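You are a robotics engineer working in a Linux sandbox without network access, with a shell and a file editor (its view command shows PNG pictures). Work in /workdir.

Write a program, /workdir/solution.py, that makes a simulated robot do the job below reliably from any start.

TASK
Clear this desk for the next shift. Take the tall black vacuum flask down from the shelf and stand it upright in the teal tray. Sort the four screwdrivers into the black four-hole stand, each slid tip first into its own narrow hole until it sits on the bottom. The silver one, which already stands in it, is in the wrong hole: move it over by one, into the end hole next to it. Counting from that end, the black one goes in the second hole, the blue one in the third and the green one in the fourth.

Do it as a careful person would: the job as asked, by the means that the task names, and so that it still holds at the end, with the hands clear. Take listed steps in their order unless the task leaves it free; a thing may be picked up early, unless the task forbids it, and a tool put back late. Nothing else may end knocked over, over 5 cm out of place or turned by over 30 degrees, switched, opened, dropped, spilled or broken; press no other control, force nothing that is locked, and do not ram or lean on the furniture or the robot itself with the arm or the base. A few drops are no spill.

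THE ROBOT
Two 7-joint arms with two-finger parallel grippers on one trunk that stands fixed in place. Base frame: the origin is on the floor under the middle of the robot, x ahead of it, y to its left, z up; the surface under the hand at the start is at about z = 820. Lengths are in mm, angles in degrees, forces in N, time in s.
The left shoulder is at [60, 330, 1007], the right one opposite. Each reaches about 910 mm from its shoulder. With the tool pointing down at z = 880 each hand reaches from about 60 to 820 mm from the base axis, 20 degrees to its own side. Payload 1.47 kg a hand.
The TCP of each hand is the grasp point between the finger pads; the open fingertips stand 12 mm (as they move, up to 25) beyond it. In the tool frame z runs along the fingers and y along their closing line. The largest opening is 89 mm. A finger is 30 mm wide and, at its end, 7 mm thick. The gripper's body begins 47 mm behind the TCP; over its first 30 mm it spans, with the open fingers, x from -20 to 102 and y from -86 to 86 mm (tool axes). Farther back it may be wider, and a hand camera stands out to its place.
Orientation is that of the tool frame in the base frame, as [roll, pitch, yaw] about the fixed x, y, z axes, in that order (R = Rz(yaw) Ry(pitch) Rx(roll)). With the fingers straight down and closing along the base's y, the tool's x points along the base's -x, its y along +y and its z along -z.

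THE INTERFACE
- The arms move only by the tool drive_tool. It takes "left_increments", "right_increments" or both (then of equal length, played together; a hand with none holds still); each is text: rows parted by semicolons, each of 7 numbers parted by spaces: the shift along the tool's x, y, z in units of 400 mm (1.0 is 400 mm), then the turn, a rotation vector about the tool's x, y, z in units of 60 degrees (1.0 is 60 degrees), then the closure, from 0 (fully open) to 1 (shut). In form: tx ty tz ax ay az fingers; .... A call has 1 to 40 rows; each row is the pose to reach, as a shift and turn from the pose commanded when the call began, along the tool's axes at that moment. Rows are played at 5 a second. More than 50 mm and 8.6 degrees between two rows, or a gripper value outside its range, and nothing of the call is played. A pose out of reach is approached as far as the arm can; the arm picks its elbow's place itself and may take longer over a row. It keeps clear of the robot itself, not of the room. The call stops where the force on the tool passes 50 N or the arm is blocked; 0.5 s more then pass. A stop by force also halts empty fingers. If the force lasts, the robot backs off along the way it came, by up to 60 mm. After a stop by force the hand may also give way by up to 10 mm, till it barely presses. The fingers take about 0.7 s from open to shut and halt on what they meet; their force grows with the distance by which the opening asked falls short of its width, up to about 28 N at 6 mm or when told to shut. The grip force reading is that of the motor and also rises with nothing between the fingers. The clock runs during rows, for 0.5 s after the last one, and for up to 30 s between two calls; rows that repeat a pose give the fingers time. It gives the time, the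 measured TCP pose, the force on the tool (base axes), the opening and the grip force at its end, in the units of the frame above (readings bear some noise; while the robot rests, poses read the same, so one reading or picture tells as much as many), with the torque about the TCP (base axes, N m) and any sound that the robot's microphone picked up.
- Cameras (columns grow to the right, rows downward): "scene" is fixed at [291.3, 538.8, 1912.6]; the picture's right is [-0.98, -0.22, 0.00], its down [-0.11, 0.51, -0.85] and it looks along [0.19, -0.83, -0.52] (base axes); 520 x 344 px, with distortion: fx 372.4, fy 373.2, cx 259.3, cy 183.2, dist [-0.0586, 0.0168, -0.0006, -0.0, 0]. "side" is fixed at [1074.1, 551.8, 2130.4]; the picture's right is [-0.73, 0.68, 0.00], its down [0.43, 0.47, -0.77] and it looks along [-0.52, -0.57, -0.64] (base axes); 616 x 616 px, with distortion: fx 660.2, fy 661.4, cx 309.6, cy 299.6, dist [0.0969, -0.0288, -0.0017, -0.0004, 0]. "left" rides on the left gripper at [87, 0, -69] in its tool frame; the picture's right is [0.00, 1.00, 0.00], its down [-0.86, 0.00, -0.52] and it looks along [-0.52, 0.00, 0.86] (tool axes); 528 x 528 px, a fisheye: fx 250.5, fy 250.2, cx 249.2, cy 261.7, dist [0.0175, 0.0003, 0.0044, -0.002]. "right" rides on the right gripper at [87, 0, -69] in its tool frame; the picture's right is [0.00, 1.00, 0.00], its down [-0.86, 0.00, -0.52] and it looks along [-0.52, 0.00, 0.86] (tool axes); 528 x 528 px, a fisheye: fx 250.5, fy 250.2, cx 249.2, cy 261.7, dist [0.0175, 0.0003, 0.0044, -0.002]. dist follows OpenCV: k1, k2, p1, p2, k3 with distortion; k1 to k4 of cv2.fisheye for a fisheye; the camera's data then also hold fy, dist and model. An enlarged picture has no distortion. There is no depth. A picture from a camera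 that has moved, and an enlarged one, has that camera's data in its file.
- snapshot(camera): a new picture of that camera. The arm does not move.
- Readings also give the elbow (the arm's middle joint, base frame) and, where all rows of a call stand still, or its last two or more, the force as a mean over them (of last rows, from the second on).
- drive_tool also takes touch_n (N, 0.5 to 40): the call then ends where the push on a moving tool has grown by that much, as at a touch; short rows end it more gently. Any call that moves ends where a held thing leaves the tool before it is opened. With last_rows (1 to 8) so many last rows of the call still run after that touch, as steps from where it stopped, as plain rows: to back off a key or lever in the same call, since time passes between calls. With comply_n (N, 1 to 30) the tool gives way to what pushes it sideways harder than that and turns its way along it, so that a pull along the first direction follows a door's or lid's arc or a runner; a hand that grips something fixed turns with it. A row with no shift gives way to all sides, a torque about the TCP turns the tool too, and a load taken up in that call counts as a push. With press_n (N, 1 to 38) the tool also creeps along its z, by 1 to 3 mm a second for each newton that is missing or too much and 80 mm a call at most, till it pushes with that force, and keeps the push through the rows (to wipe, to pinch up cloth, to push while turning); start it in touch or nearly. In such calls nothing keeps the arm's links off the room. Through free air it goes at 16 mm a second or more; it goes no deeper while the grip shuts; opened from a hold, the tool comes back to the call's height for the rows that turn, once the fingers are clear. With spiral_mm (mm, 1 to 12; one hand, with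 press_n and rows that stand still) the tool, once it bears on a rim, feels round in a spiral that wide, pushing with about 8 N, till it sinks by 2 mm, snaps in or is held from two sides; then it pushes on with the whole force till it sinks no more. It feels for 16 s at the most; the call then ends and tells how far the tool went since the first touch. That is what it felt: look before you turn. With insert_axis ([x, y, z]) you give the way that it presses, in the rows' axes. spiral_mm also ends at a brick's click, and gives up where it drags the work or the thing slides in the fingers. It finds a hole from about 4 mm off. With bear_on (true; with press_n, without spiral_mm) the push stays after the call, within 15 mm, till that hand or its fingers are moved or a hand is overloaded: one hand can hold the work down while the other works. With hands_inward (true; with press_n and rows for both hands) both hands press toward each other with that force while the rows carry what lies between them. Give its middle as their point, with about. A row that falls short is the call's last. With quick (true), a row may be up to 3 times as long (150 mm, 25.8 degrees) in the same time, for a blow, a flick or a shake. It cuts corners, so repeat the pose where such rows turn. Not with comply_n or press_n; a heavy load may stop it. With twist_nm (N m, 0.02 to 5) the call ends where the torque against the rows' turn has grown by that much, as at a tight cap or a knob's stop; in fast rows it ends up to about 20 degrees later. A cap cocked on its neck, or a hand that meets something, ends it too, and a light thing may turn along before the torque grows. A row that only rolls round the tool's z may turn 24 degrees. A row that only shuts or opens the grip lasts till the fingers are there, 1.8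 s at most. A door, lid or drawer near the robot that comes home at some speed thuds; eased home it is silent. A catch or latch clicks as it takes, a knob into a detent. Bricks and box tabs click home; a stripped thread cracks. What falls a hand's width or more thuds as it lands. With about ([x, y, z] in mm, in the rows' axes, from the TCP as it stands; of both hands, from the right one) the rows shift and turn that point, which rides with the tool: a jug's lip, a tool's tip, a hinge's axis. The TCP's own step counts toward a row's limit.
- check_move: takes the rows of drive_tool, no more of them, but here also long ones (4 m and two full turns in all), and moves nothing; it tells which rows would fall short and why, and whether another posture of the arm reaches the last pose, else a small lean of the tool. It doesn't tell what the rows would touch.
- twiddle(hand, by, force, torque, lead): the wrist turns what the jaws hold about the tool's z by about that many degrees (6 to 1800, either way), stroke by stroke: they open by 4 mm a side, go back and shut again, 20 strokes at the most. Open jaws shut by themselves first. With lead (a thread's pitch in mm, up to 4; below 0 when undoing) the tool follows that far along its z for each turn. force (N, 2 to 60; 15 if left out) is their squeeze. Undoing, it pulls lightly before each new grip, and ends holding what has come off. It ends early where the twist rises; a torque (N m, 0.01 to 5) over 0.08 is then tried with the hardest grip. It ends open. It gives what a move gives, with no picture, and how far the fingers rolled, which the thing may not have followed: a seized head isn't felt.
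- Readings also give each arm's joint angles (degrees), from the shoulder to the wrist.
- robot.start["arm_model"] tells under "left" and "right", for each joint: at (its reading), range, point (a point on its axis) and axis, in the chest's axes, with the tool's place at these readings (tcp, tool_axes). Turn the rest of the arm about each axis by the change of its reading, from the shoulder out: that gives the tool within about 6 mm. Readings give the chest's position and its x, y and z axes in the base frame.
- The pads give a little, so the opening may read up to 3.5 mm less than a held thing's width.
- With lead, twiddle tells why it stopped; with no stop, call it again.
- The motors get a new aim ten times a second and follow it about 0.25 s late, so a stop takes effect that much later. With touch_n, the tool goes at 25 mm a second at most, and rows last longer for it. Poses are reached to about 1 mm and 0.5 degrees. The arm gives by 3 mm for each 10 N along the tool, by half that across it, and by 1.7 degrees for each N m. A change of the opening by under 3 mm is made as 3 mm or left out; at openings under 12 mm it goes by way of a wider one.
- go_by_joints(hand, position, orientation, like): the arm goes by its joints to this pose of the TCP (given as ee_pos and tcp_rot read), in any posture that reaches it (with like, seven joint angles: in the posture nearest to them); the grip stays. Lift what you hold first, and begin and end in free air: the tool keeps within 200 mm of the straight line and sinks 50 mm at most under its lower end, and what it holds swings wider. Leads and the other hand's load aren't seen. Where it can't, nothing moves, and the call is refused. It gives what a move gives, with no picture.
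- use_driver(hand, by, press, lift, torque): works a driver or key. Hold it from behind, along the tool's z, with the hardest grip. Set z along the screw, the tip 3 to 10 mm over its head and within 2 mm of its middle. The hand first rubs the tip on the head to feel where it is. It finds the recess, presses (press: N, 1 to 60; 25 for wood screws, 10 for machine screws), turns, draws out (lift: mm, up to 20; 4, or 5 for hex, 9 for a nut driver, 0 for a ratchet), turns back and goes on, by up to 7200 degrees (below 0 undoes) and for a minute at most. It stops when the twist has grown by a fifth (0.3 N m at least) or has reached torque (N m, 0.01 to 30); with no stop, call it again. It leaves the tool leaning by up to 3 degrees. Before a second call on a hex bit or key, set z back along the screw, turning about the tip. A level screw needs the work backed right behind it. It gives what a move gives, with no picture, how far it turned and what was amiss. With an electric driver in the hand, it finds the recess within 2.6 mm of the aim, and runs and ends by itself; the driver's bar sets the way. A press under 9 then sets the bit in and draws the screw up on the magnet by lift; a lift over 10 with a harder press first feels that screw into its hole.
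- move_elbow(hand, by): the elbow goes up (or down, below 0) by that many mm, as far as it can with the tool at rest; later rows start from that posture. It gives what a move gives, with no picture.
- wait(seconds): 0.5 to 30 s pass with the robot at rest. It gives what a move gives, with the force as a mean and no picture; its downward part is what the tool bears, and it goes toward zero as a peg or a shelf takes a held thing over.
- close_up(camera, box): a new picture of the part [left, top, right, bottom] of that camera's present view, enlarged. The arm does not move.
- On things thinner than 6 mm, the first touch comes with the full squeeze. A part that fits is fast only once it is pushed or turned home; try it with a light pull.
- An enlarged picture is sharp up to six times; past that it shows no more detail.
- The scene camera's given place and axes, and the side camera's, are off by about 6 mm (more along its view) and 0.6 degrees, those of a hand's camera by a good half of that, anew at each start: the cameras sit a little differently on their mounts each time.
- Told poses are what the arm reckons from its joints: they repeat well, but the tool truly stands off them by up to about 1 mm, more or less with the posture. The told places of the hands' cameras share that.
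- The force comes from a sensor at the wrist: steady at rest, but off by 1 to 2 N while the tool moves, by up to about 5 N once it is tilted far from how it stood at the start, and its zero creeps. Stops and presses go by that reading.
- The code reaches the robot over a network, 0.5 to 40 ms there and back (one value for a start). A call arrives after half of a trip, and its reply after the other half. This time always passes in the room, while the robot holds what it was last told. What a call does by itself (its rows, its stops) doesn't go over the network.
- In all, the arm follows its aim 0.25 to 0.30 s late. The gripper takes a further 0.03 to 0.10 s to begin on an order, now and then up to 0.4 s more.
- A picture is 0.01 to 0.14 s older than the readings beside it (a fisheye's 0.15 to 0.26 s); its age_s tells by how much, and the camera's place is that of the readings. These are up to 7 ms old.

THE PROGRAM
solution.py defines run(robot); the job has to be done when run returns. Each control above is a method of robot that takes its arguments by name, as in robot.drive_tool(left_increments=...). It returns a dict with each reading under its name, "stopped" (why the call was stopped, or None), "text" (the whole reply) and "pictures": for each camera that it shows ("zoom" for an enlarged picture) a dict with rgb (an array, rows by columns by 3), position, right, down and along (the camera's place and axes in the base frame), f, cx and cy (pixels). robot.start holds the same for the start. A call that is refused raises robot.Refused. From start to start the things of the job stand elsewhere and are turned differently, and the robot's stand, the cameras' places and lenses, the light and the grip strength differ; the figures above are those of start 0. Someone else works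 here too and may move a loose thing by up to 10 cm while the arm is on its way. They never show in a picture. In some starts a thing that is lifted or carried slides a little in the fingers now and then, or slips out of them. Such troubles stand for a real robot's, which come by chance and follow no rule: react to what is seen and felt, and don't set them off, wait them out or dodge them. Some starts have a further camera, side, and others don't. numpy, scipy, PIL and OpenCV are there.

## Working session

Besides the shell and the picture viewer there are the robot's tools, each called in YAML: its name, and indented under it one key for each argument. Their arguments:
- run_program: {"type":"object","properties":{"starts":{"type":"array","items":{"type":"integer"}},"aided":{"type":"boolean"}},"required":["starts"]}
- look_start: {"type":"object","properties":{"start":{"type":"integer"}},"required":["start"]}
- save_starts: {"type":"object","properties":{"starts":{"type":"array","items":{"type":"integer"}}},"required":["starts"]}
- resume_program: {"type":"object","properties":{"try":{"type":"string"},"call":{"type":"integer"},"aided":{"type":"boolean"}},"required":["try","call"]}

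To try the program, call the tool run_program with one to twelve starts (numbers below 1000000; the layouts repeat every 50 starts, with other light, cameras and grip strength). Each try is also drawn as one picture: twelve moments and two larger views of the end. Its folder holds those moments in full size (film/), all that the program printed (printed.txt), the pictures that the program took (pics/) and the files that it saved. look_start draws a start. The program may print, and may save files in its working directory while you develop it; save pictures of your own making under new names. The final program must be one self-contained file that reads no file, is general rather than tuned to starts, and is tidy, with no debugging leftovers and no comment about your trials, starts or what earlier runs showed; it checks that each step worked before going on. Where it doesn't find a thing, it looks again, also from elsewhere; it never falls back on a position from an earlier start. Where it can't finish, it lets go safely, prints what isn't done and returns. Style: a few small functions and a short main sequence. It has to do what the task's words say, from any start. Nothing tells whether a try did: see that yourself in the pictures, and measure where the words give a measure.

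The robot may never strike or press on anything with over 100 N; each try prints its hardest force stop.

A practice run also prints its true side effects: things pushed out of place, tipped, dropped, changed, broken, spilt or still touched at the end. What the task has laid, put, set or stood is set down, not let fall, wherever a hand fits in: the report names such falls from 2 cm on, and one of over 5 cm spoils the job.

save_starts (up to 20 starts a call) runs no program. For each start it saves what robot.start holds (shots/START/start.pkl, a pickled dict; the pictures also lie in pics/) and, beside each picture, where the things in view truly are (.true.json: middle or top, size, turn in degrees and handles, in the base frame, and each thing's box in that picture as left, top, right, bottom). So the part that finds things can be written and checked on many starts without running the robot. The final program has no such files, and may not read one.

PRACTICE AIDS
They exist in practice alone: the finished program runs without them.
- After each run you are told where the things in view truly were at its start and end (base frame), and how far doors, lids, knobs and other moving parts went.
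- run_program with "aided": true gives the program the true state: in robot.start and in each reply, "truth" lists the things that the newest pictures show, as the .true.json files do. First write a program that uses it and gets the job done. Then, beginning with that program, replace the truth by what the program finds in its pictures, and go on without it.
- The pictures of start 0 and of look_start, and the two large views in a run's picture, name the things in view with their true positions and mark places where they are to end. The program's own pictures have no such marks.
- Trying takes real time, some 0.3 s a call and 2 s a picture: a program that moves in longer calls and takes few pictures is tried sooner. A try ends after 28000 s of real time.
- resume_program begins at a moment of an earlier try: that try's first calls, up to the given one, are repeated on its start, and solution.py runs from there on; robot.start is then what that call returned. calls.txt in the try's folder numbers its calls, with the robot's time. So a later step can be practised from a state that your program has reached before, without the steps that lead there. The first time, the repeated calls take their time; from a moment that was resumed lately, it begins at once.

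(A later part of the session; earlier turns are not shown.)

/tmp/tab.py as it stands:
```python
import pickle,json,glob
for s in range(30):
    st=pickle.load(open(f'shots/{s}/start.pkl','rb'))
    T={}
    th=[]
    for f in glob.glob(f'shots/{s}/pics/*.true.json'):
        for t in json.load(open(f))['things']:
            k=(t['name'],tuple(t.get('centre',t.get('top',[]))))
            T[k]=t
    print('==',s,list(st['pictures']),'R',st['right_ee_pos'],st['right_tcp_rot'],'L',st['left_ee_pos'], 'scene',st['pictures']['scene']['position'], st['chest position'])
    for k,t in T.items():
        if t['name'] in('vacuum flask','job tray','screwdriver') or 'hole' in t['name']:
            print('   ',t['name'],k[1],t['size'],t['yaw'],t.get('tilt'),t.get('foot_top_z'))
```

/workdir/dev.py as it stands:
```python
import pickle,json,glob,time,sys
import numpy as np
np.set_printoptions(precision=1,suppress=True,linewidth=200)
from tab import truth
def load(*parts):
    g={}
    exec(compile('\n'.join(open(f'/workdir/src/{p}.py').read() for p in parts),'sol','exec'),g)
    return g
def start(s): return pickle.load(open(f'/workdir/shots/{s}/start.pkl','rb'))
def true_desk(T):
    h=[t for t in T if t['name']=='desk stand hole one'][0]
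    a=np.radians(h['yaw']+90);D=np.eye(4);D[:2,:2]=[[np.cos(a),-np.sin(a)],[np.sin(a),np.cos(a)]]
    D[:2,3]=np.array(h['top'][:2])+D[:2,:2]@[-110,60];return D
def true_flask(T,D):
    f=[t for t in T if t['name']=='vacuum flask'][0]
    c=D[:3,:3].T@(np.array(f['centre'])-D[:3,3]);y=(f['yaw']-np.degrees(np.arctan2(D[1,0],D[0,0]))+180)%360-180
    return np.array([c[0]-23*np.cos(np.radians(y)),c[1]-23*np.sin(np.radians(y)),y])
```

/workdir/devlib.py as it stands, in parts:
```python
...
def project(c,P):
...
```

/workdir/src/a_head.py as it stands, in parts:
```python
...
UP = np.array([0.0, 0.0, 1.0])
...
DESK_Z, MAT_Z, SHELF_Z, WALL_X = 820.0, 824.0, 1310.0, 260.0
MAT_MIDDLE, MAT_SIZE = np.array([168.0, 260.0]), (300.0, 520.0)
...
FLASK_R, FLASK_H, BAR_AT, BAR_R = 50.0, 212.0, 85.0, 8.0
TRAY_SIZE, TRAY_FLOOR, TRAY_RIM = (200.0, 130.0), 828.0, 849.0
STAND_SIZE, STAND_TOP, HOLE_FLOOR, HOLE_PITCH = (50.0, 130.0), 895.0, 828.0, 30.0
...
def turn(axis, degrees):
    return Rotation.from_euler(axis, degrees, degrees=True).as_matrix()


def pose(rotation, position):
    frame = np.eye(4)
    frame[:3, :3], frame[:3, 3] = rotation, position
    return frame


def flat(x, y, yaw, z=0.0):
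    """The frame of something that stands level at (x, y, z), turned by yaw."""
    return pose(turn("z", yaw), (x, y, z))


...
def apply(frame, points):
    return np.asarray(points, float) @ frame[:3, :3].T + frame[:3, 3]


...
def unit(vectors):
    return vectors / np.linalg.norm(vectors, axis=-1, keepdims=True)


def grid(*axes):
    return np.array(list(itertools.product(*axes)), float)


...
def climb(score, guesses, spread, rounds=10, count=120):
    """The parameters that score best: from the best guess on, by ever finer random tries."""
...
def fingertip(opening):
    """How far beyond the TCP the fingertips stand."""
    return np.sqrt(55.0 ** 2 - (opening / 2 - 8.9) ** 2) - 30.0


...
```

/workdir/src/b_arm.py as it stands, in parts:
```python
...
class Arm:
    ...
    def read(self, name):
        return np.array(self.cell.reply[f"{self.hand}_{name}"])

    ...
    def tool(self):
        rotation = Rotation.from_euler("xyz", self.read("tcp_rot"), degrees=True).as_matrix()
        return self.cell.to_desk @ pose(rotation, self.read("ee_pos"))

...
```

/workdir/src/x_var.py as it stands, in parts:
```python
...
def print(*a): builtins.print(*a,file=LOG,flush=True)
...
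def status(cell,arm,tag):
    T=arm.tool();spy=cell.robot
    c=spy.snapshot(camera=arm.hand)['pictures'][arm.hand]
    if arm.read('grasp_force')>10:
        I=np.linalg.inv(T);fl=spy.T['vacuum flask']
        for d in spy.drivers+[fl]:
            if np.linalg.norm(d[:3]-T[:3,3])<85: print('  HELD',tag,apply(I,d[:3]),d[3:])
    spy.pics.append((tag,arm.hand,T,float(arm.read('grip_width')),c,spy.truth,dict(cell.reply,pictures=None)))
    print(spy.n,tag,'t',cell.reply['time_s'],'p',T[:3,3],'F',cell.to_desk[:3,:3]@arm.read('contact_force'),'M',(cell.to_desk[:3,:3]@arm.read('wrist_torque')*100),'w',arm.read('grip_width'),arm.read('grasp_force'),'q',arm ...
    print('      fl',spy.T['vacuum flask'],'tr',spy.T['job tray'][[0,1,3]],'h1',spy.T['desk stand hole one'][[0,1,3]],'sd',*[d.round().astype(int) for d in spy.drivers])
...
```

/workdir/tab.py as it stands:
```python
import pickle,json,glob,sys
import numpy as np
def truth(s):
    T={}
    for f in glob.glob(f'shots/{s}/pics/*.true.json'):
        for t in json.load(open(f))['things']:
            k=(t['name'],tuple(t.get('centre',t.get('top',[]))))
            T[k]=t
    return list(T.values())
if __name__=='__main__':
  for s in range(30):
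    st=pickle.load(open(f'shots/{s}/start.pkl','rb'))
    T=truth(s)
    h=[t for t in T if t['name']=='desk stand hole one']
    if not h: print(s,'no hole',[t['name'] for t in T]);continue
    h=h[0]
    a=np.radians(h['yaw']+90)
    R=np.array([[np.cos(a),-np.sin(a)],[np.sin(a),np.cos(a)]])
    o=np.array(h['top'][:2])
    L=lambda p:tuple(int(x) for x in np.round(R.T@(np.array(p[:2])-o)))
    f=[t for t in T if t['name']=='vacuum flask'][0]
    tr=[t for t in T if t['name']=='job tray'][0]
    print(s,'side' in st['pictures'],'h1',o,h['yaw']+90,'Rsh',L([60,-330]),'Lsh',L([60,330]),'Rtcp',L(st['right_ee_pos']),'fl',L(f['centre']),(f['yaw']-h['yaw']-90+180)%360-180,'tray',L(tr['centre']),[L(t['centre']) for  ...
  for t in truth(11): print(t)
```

View /workdir/v/m.png

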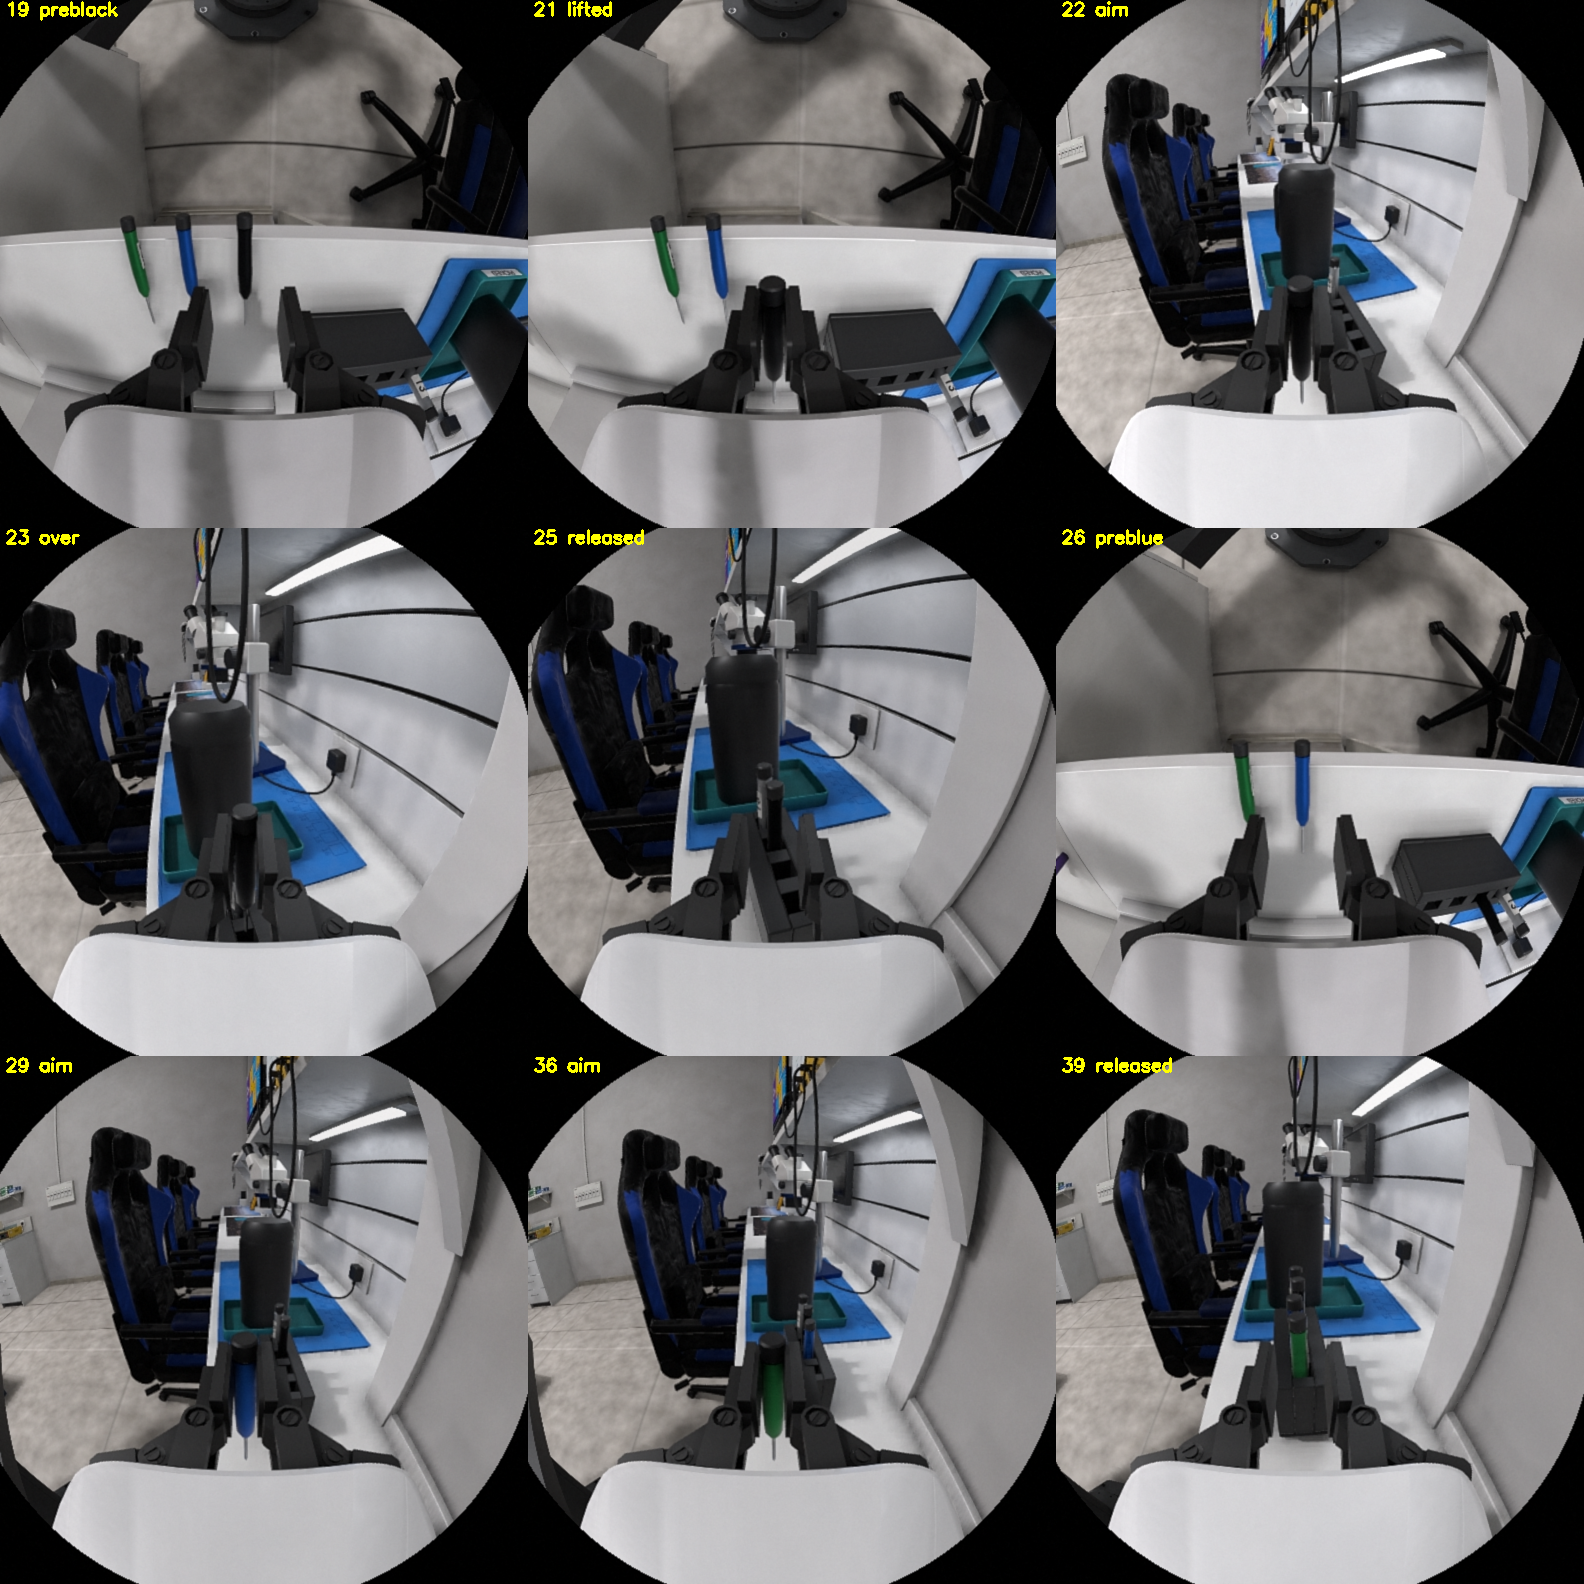

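```bash
cd /workdir; cat > t2.py <<'EOF'
import pickle,cv2,numpy as np,glob
from devlib import project
ims=[]
for run in ('012_start0','012_start2','012_start6','012_start1'):
    to,P=pickle.load(open(f'runs/{run}/pics.pkl','rb'))
    tag,hand,T,w,c,tr,rep=P[2];B=np.linalg.inv(to)@T
    im=(255*(c['rgb'][...,::-1]/255.)**.6).astype(np.uint8);row=[]
    for s in (-1,1):
        pts=np.array([(x,s*y,z) for x in (15,-15) for y in (44.4,51.4) for z in (12,-10)])
        uv=project(c,pts@B[:3,:3].T+B[:3,3]);o=(uv[0]-[45,15]).round().astype(int)
        z=cv2.resize(im[o[1]:o[1]+100,o[0]:o[0]+90],None,fx=4,fy=4,interpolation=cv2.INTER_CUBIC)
        for k,p in enumerate(uv): cv2.circle(z,tuple(((p-o+.5)*4).round().astype(int)),3,(0,0,255) if k%2==0 else (0,255,0),-1)
        row.append(z)
    ims.append(np.hstack(row));print(np.linalg.inv(B)[:3]@np.r_[c['position'],1],B[:3,:3].T@c['along'],c['cx'],c['cy'],c['f'])
cv2.imwrite('v/m.png',np.vstack([np.hstack(ims[:2]),np.hstack(ims[2:])]))
EOF
python t2.py
```

```text
[ 86.9   -0.03 -69.89] [-0.52  0.    0.86] 249.2 261.7 250.5
[ 87.07   0.42 -69.08] [-0.52  0.    0.86] 249.2 261.7 250.5
[ 86.7    0.04 -70.02] [-0.52 -0.    0.86] 249.2 261.7 250.5
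[ 86.64   0.52 -69.14] [-0.52 -0.    0.86] 249.2 261.7 250.5
```

View /workdir/v/m.png

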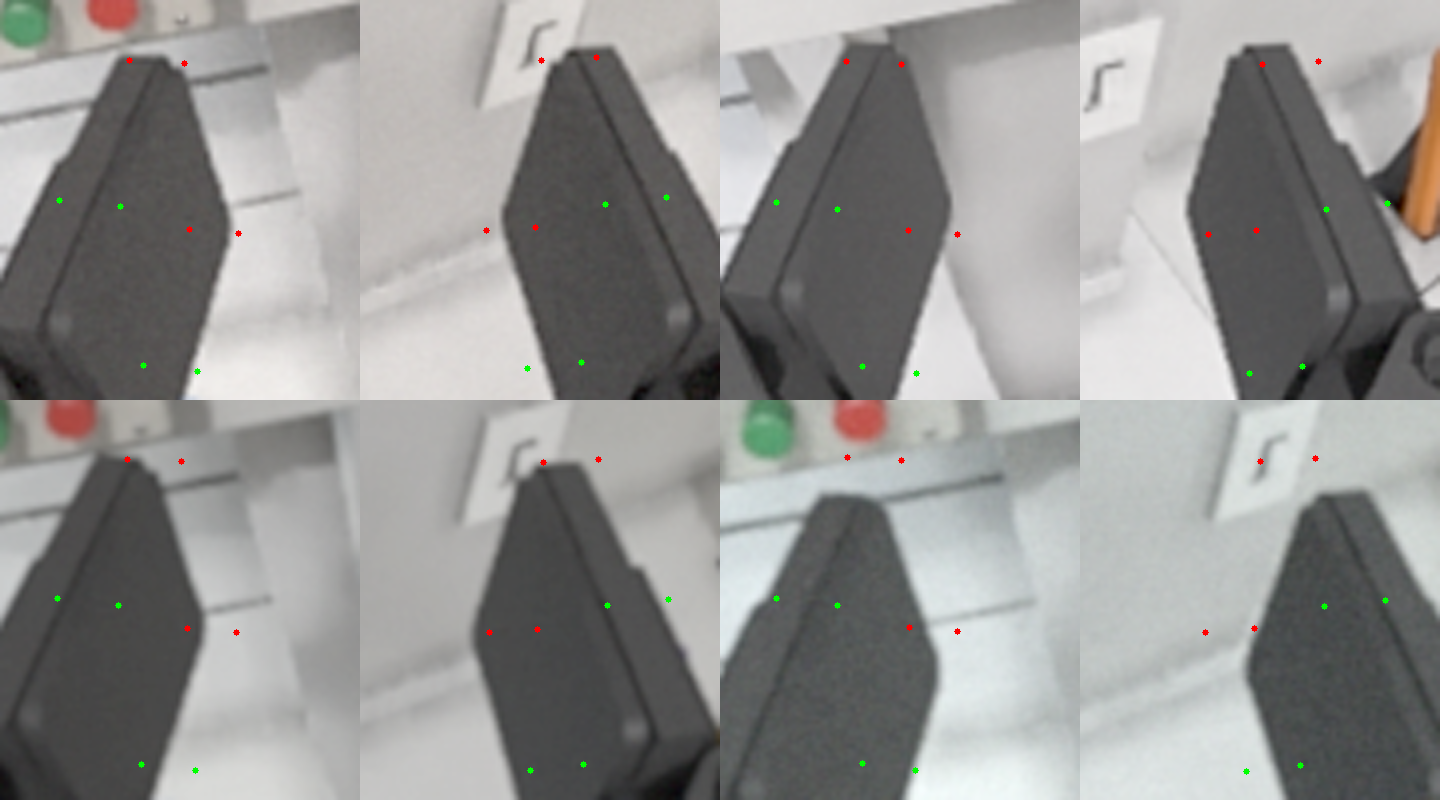

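```bash
cd /workdir; cat > src/c_eye.py <<'EOF'


# ---------------------------------------------------------------- seeing

class View:
    """A picture with its camera's place, and how strongly each of its pixels shows each tone."""

    def __init__(self, picture, to_desk):
        self.picture = picture
        axes = np.array([picture["right"], picture["down"], picture["along"]]).T
        self.frame = to_desk @ pose(axes, picture["position"])
        rgb = cv2.GaussianBlur(picture["rgb"].astype(np.float32), (0, 0), 0.6)
        red, green, blue = np.log(rgb + 20).transpose(2, 0, 1)
        cool, bluish = np.clip((green - red - 0.15) / 0.35, 0, 1), blue - green
        self.tones = {
            "dark": -np.log(rgb.mean(2) + 20) / 1.5,
            "blue": cool * np.clip((bluish - 0.15) / 0.2, 0, 1),
            "teal": cool * np.clip((0.3 - np.abs(bluish)) / 0.15, 0, 1),
            "green": cool * np.clip((-bluish - 0.15) / 0.15, 0, 1),
            "yellow": np.clip((np.minimum(red, green) - blue - 0.4) / 0.4, 0, 1),
            "colour": np.clip((np.ptp([red, green, blue], axis=0) - 0.25) / 0.3, 0, 1)}
        self.shown = np.ones(rgb.shape[:2], np.float32)
        if picture["model"] == "fisheye":
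            rows, columns = np.indices(self.shown.shape)
            self.shown[np.hypot(columns - picture["cx"], rows - picture["cy"]) > 1.05 * picture["f"]] = 0

    def project(self, points):
        """The pixels (column, row) of points."""
        local = ((points - self.frame[:3, 3]) @ self.frame[:3, :3]).astype(np.float32)
        k, off_axis = self.picture["dist"], np.hypot(local[..., 0], local[..., 1]) + 1e-6
        angle = np.arctan2(off_axis, local[..., 2])
        if self.picture["model"] == "fisheye":
            radius = angle * np.polyval([k[3], k[2], k[1], k[0], 1], np.minimum(angle, 1.3) ** 2)
        else:
            slope = np.tan(np.minimum(angle, 1.4))
            radius = slope * np.polyval([k[4], k[1], k[0], 1], np.minimum(slope, 1) ** 2)
        scale = np.array([self.picture["f"], self.picture["fy"]])
        return local[..., :2] * (radius / off_axis)[..., None] * scale + (self.picture["cx"], self.picture["cy"])

    def sample(self, tone, points):
        """The tone at the points (rows, points, 3), and whether the picture shows them."""
        pixels = self.project(points).astype(np.float32)
        return [cv2.remap(image, pixels, None, cv2.INTER_LINEAR) for image in (self.tones[tone], self.shown)]

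    def hide(self, frame, low, high):
        """Ignores what lies behind a box, given in that frame."""
        corners = apply(frame, grid(*np.linspace(low, high, 5).T))
        cv2.fillConvexPoly(self.shown, cv2.convexHull(self.project(corners).round().astype(np.int32)), 0)

    def contrast(self, tone, outline, frames, reach):
        """For each frame of a thing, how much more of the tone there is just inside its outline than outside."""
        point, first, second, radius = outline[:, :3], outline[:, 3:6], outline[:, 6:9], outline[:, 9:]
        eye = np.einsum("nji,nj->ni", frames[:, :3, :3], self.frame[:3, 3] - frames[:, :3, 3])
        distance = np.linalg.norm(point - eye[:, None], axis=2, keepdims=True)
        ray = (point - eye[:, None]) / distance
        on_first, on_second = (ray * first).sum(2, keepdims=True), (ray * second).sum(2, keepdims=True)
        out = unit(np.where(radius > 0, np.cross(first, ray), first * (abs(on_second) + 1e-6) + second * abs(on_first)))
        reach = np.maximum(reach, distance / self.picture["f"])
        inward = np.where(radius > 0, np.minimum(reach, radius), reach)
        (inner, inner_shown), (outer, outer_shown) = (
            self.sample(tone, (point + out * offset) @ frames[:, :3, :3].transpose(0, 2, 1) + frames[:, None, :3, 3])
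            for offset in (radius - inward, radius + reach))
        seen = (on_first * on_second <= 0)[..., 0]
        return (np.clip(inner - outer, -1, 1) * (inner_shown * outer_shown > 0.99) * seen).sum(1) / (seen.sum(1) + 1e-6)


# An outline is made of rows (point, first, second, radius). They stand for the side of a rod (its direction and
# radius), for an edge (the normals of its two faces) or for the border of a flat mark (its outward direction).

def rod(start, end, radii, count):
    points, radii = np.linspace(start, end, count), np.linspace(*np.broadcast_to(radii, 2), count)
    direction = unit(points[-1] - points[0])
    return np.array([[*p, *side * direction, 0, 0, 0, r] for p, r in zip(points, radii) for side in (-1, 1)])


def edge(start, end, first, second=(0, 0, 0), count=8):
    return np.array([[*point, *first, *second, 0] for point in np.linspace(start, end, count)])


def rim(height, radius, face, count=24):
    """The edge of a disc on the z axis that faces up (1) or down (-1)."""
    spokes = [turn("z", angle)[:, 0] for angle in np.arange(count) * 360 / count]
    return np.array([[*radius * spoke + height * UP, *spoke, *face * UP, 0] for spoke in spokes])


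def border(middle, size, face=0, count=8):
    """The level rectangle around a flat mark (face 0), a box's top (1) or its bottom (-1)."""
    sides, half = [], np.array([*size, 0]) / 2
    for out in ((1, 0, 0), (0, 1, 0), (-1, 0, 0), (0, -1, 0)):
        along = 0.8 * half * np.cross(UP, out)
        sides.append(edge(middle + half * out - along, middle + half * out + along, out, face * UP, count))
    return np.vstack(sides)


def box(size, height):
    uprights = [edge((x * size[0] / 2, y * size[1] / 2, 5), (x * size[0] / 2, y * size[1] / 2, height - 5),
                     (x, 0, 0), (0, y, 0), height // 15) for x, y in grid((-1, 1), (-1, 1))]
    return np.vstack([border(0 * UP, size, -1), border(height * UP, size, 1), *uprights])


def level_frames(places, z):
    """The frames of something that stands level at height z, at each of the places (x, y, yaw)."""
    frames = np.tile(np.eye(4), (len(places), 1, 1))
    frames[:, :3, :3] = Rotation.from_rotvec(places[:, 2:3] * UP, degrees=True).as_matrix()
    frames[:, :3, 3] = np.column_stack([places[:, :2], np.full(len(places), z)])
    return frames


def fit(views, looks, frames_of, guesses, spread, reaches):
    """The frame in which a thing's looks (tone, outline, weight) fit the views best, and how well, from 0 to 1."""
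    def score(parameters, reach):
        frames = frames_of(parameters)
        return sum(weight * view.contrast(tone, outline, frames, reach)
                   for view in views for tone, outline, weight in looks) / len(views)

    for reach in reaches:
        guesses = climb(lambda tries: score(tries, reach), guesses, np.multiply(spread, reach / reaches[0]), 7, 70)[0]
    return frames_of(guesses[None])[0], score(guesses[None], 2.5 * reaches[-1])[0]
EOF
cat > t3.py <<'EOF'
from dev import *
g=load('a_head','c_eye');globals().update(g)
from scipy.optimize import minimize
def fingers(p):
    xt,xb,yi,yo,zt,zp=p
    o=[]
    for s in (-1,1):
        o+=[edge((xt,s*(yi+2.5),zt),(xt,s*(yo-.5),zt),(1,0,0),(0,0,1),4),
            edge((11,s*yi,zp),(-11,s*yi,zp),(0,-s,0),(0,0,1),8),
            edge((xb,s*yi,8),(xb,s*yi,-10),(0,-s,0),(-1,0,0),8),
            edge((xt,s*yo,10),(xt,s*yo,1),(0,s,0),(1,0,0),6)]
    return np.vstack(o)
def shifts(P):
    F=np.tile(np.eye(4),(len(P),1,1));F[:,:3,3]=P;return F
V=[]
for s in range(30):
    st=start(s)
    for h in ('left','right'):
        T=pose(Rotation.from_euler('xyz',st[h+'_tcp_rot'],degrees=True).as_matrix(),st[h+'_ee_pos'])
        V.append(View(st['pictures'][h],np.linalg.inv(T)))
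p=np.array([15,-15,44.4,51.4,12,12.])
for it in range(2):
    R=[fit([v],[('dark',fingers(p),1)],shifts,grid(*[np.arange(-8,9,2)]*3),[1.5]*3,(1.5,.7,.3)) for v in V]
    sh=np.array([r[0][:3,3] for r in R]);sc=np.array([r[1] for r in R]);ok=sc>.25
    print(ok.sum(),sh[ok].mean(0),sh[ok].std(0),np.round(sc*100).astype(int))
    f=lambda p:-sum(v.contrast('dark',fingers(p),r[0][None],.3)[0] for v,r,k in zip(V,R,ok) if k)
    p=minimize(f,p,method='Powell',options=dict(xtol=.05,maxiter=2),bounds=[(x-2,x+2) for x in p]).x;print(np.round(p,2).tolist())
print(sh[1::2])
EOF
python t3.py
```

```text
35 [ 1.2 -0.  -3.3] [2.7 2.5 4.1] [22 47 23 44 21 61 13 53 23 60 15 44 16 56 19 54 14 48 22 64 14 59 39 56 17 45 52 68 25 48 22 57 26 62 22 46 16 45 18 44 24 53 22 52 20 63 48 65 16 59 22 44 22 63 21 54 45 55 23 54]
[14.93, -14.41, 44.38, 51.4, 11.93, 12.1]
36 [ 1.   0.1 -3.1] [3.  2.6 4.3] [22 48 23 45 21 61 13 54 24 60 15 45 17 57 19 55 14 49 22 64 14 60 39 58 17 46 53 69 25 49 22 58 26 64 23 47 21 45 17 46 24 54 23 52 21 64 48 66 16 58 22 46 23 63 22 55 45 57 23 54]
[14.91, -14.42, 44.37, 51.41, 11.93, 12.13]
[[  2.7   0.7  -1.8]
 [  3.9   0.5  -9.9]
 [ -1.   -3.    4.1]
 [  4.1  -2.1  -4.9]
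 [ -2.8  -1.7   4.4]
 [  1.5  -1.   -3.5]
 [  1.   -2.5  -1.6]
 [ -2.1   3.8  -2. ]
 [  0.2  -1.7  -1.9]
 [ -5.3   3.4   0.3]
 [  5.2  -1.3  -9.1]
 [ -1.9  -1.1  -1.2]
 [  0.2  -1.8  -1.8]
 [  2.1   4.5  -9.3]
 [  4.4  -1.8  -2.8]
 [  2.2  -0.1  -8.1]
 [  0.5  -4.4  -0.3]
 [  5.1   0.4 -10.1]
 [  3.3   0.2   0.9]
 [  1.8   4.1  -9. ]
 [ -6.3   5.5   6.2]
 [  2.8  -0.4   0.6]
 [  3.6  -2.7  -5.1]
 [ -3.    1.1  -6.5]
 [  2.8   2.   -3.7]
 [  3.1   2.8  -7.1]
 [  2.6  -1.9  -6.7]
 [  2.3  -1.2  -6.5]
 [  0.3   0.1   1.7]
 [  0.    2.5  -4.1]]
```

```bash
cd /workdir; cat >> t3.py <<'EOF'
print('constrained')
for it in range(4):
    m=sh[ok].mean(0)
    f=lambda p:-sum(v.contrast('dark',fingers(p),shifts([x-m]),.3+.5*(it==0))[0] for v,x,k in zip(V,sh,ok) if k)
    p=minimize(f,p,method='Powell',options=dict(xtol=.05,maxiter=3),bounds=[(x-4,x+4) for x in p]).x;print(np.round(p,2).tolist(),f(p)/ok.sum())
    R=[fit([v],[('dark',fingers(p),1)],shifts,grid(*[np.arange(-8,9,2)]*3),[1.5]*3,(1.5,.7,.3)) for v in V]
    sh=np.array([r[0][:3,3] for r in R]);sc=np.array([r[1] for r in R]);ok=sc>.35
    print(ok.sum(),sh[ok].mean(0),sh[ok].std(0),sc[ok].mean())
Rc=np.array([[0,1,0],[-.86,0,-.52],[-.52,0,.86]]);print((sh[ok]@Rc.T).std(0))
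EOF
python t3.py | sed -n '/constrained/,$p'
```

```text
constrained
[15.27, -15.68, 45.37, 51.87, 9.54, 10.83] -0.5169470908733008
34 [ 0.2 -0.1 -0.3] [2.8 2.5 4.2] 0.522023462811766
[15.11, -15.76, 45.51, 52.12, 9.6, 10.73] -0.4076075691271393
34 [-0.  -0.1  0. ] [2.8 2.5 4.2] 0.5228311634496546
[14.55, -15.68, 45.58, 52.52, 10.22, 10.97] -0.41312335533874517
34 [-0.1 -0.1 -0. ] [2.8 2.5 4.3] 0.5296727548985068
[14.46, -15.95, 45.62, 52.61, 10.34, 10.95] -0.41519360477443756
34 [-0.1 -0.1  0. ] [2.8 2.5 4.3] 0.5312979993013154
[2.5 2.  4.7]
```

```bash
cd /workdir; cat > src/d_find.py <<'EOF'


# ---------------------------------------------------------------- finding things

FINGERTIPS = np.vstack([part for side in (-1, 1) for part in (
    edge((14.5, 48 * side, 10.3), (14.5, 52 * side, 10.3), (1, 0, 0), UP, 4),
    edge((11, 45.6 * side, 11), (-11, 45.6 * side, 11), (0, -side, 0), UP),
    edge((-16, 45.6 * side, 8), (-16, 45.6 * side, -10), (0, -side, 0), (-1, 0, 0)),
    edge((14.5, 52.6 * side, 9), (14.5, 52.6 * side, 0), (0, side, 0), (1, 0, 0), 6))])
FLASK_BODY = np.vstack([rod((0, 0, 25), (0, 0, 190), FLASK_R, 12), rim(FLASK_H, 40, 1), rim(2, 48, -1)])
FLASK_HANDLE = np.vstack([rod((BAR_AT, 0, 75), (BAR_AT, 0, 150), BAR_R, 8), rod((58, 0, 169), (70, 0, 169), BAR_R, 2)])
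HOLES = np.array([(0, (1.5 - hole) * HOLE_PITCH, STAND_TOP - DESK_Z) for hole in range(4)])


def hide_gripper(view, tool, opening):
    half, tip = opening / 2, fingertip(opening)
    view.hide(tool, (-20, -56, -90), (24, 56, -32))
    for side in (-1, 1):
        view.hide(tool, (-17, side * (half - 0.5), -30), (17, side * (half + 13), tip + 1))
        view.hide(tool, (-19, side * (half + 1), -60), (19, side * (half + 30), tip - 36))
        view.hide(tool, (-19, side * (half + 1), -70), (19, side * (half + 56), tip - 56))


def camera_error(view, tool):
    """How far the hand's camera is from its told place (tool axes), from where it sees the open fingertips."""
    frame, score = fit([view], [("dark", FINGERTIPS, 1)], lambda tries: tool @ shifts(tries),
                       grid(*[np.arange(-10, 11, 2)] * 3), (1.5, 1.5, 1.5), (1.5, 0.7, 0.3))
    return (tool[:3, 3] - frame[:3, 3]) @ tool[:3, :3], score


def find_flask(views, floor, xs, ys):
    """The flask standing on that floor, its x axis towards the handle."""
    body = fit(views, [("dark", FLASK_BODY, 1)], lambda tries: level_frames(tries, floor),
               grid(np.arange(*xs, 12), np.arange(*ys, 12), [0]), (8, 8, 0), (9, 4, 1))[0]
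    return fit(views, [("dark", FLASK_BODY, 0.6), ("dark", FLASK_HANDLE, 0.4)], lambda tries: level_frames(tries, floor),
               grid(body[:1, 3], body[1:2, 3], np.arange(0, 360, 3)), (1.5, 1.5, 3), (3, 1))


def find_tray(views, places):
    return fit(views, [("teal", box(TRAY_SIZE, TRAY_RIM - MAT_Z), 1)], lambda tries: level_frames(tries, MAT_Z),
               places, (10, 10, 6), (12, 5, 1.5))


def find_stand(views, places):
    holes = np.vstack([border(hole, (17, 17), count=3) for hole in HOLES])
    return fit(views, [("dark", box(STAND_SIZE, STAND_TOP - DESK_Z), 0.6), ("dark", holes, 0.4)],
               lambda tries: level_frames(tries, DESK_Z), places, (7, 7, 6), (8, 3, 0.8))
EOF
python - <<'EOF'
s=open('/workdir/src/c_eye.py').read()
s=s.replace('''def level_frames(places, z):
    """The frames of something that stands level at height z, at each of the places (x, y, yaw)."""
    frames = np.tile(np.eye(4), (len(places), 1, 1))
    frames[:, :3, :3] = Rotation.from_rotvec(places[:, 2:3] * UP, degrees=True).as_matrix()
    frames[:, :3, 3] = np.column_stack([places[:, :2], np.full(len(places), z)])
    return frames
''','''def shifts(offsets, turns=(0, 0, 0)):
    """Frames at each of the offsets, turned by the rotation vectors."""
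    frames = np.tile(np.eye(4), (len(offsets), 1, 1))
    frames[:, :3, :3], frames[:, :3, 3] = Rotation.from_rotvec(turns, degrees=True).as_matrix(), offsets
    return frames


def level_frames(places, z):
    """The frames of something that stands level at height z, at each of the places (x, y, yaw)."""
    return shifts(places * (1, 1, 0) + z * UP, places * UP)
''')
open('/workdir/src/c_eye.py','w').write(s)
EOF
cat >> dev.py <<'EOF'
def run_views(g,run,calib=True):
    """list of (tag,view,tool,width,truth dict) of an aided run"""
    to,P=pickle.load(open(f'/workdir/runs/{run}/pics.pkl','rb'));out=[];best=(np.zeros(3),0)
    for tag,hand,T,w,c,tr,rep in P[:3]:
        if w>87 and calib:
            T=tool_of(g,c,to);e=g['camera_error'](g['View'](c,to),T)
            if e[1]>best[1]: best=e
    for tag,hand,T,w,c,tr,rep in P:
        T=tool_of(g,c,to);v=g['View'](c,to);v.frame[:3,3]+=T[:3,:3]@best[0];g['hide_gripper'](v,T,w)
        yaw0=-np.degrees(np.arctan2(to[1,0],to[0,0]));D={}
        for t in tr:
            if 'yaw' in t: D.setdefault(t['name'],[]).append(np.r_[g['apply'](to,t.get('centre',t.get('top'))),g['wrap'](t['yaw']-yaw0),t.get('tilt',0)])
        out.append((tag,v,T,w,D))
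    return out,best
def tool_of(g,c,to):
    F=to@g['pose'](np.array([c['right'],c['down'],c['along']]).T,c['position'])
    a=np.arctan2(.52,.857);M=g['pose'](np.array([[0,1,0],[-np.cos(a),0,-np.sin(a)],[-np.sin(a),0,np.cos(a)]]).T,(87,0,-69))
    return F@np.linalg.inv(M)
def draw(g,v,items,scale=2):
    import cv2
    im=(255*(v.picture['rgb'][...,::-1]/255.)**.7).astype(np.uint8);im[v.shown<.5]=im[v.shown<.5]*np.array([.6,.6,1])+np.array([0,0,0])
    im=cv2.resize(im,None,fx=scale,fy=scale,interpolation=cv2.INTER_CUBIC)
    for o,F in items:
        eye=F[:3,:3].T@(v.frame[:3,3]-F[:3,3]);ray=g['unit'](o[:,:3]-eye)
        p=o[:,:3]+g['unit'](np.cross(o[:,3:6],ray))*o[:,9:];k=(ray*o[:,3:6]).sum(1)*(ray*o[:,6:9]).sum(1)<=0
        for u in v.project(g['apply'](F,p[k])): cv2.circle(im,tuple(((u+.5)*scale-.5).round().astype(int).tolist()),1,(0,255,255),-1)
    return im
EOF
cat > t4.py <<'EOF'
from dev import *
g=load('a_head','c_eye','d_find');globals().update(g)
def xyz(F): return np.r_[F[:2,3],np.degrees(np.arctan2(F[1,0],F[0,0]))]
to,P=pickle.load(open('runs/012_start2/pics.pkl','rb'))
for k in (0,1,3,13): print(np.round(np.linalg.inv(P[k][2])@tool_of(g,P[k][4],to),4)[:3].ravel().tolist())
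for run in ('012_start0','012_start1','012_start2','012_start5','012_start6'):
    V,best=run_views(g,run);print(run,best)
    f=V[1][4]['vacuum flask'][0];ft=np.r_[f[0]-23*np.cos(np.radians(f[3])),f[1]-23*np.sin(np.radians(f[3])),f[3]]
    for idx in ([1],[2],[1,2]):
        t=time.time();F,sc=find_flask([V[i][1] for i in idx],SHELF_Z,(150,230),(-620,-140));print(' flask',idx,xyz(F)-ft,round(sc,2),round(time.time()-t,1))
    t=time.time();Ft,sc=find_tray([V[0][1]],grid(np.arange(60,260,20),np.arange(-20,260,20),np.arange(-90,90,15)));print(' tray',xyz(Ft)-V[0][4]['job tray'][0][[0,1,2]]*[1,1,0],round(sc,2),round(time.time()-t,1))
    t=time.time();Fs,sc=find_stand([V[0][1]],grid(np.arange(20,240,12),np.arange(-300,100,12),np.arange(-90,90,12)));print(' stand',xyz(Fs)-[110,-105,0],round(sc,2),round(time.time()-t,1))
    if run=='012_start2':
        a=draw(g,V[0][1],[(box(TRAY_SIZE,25),Ft),(box(STAND_SIZE,75),Fs),(border([*MAT_MIDDLE,MAT_Z],MAT_SIZE,count=30),np.eye(4))])
        b=draw(g,V[2][1],[(FLASK_BODY,flat(*ft,SHELF_Z)),(FLASK_HANDLE,flat(*ft,SHELF_Z))])
        cv2.imwrite('v/m.png',np.hstack([a,b[:,200:900]]))
EOF
python t4.py
```

```text
[1.0, 0.0005, 0.0036, -0.3923, -0.0006, 0.9999, 0.0008, 0.5525, -0.0036, -0.0008, 1.0, -0.5764]
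[1.0, 0.0028, 0.0035, -0.005, -0.0028, 1.0, 0.0012, 0.3683, -0.0035, -0.0012, 1.0, -0.791]
[1.0, 0.0007, 0.0038, 0.006, -0.0006, 1.0001, 0.0002, 0.5536, -0.0039, -0.0002, 1.0001, -0.5687]
[1.0, 0.0015, 0.0015, -0.1263, -0.0016, 1.0, 0.0002, 0.3342, -0.0015, -0.0001, 1.0, -0.7994]
012_start0 (array([-1.7, -0.6, -2. ]), np.float64(0.6871099339909373))
 flask [1] [   0.8    2.6 -192.2] 0.25 0.1
 flask [2] [2.2 1.4 4.4] 0.63 0.1
 flask [1, 2] [1.1 1.7 5.6] 0.44 0.2Traceback (most recent call last):
  File "/workdir/t4.py", line 11, in <module>
    t=time.time();Ft,sc=find_tray([V[0][1]],grid(np.arange(60,260,20),np.arange(-20,260,20),np.arange(-90,90,15)));print(' tray',xyz(Ft)-V[0][4]['job tray'][0][[0,1,2]]*[1,1,0],round(sc,2),round(time.time()-t,1))
                        ~~~~~~~~~^^^^^^^^^^^^^^^^^^^^^^^^^^^^^^^^^^^^^^^^^^^^^^^^^^^^^^^^^^^^^^^^^^^^^^^^^^^^^^^^^
  File "sol", line 417, in find_tray
  File "sol", line 350, in box
  File "sol", line 331, in edge
    num = operator.index(num)
TypeError: 'float' object cannot be interpreted as an integer
```

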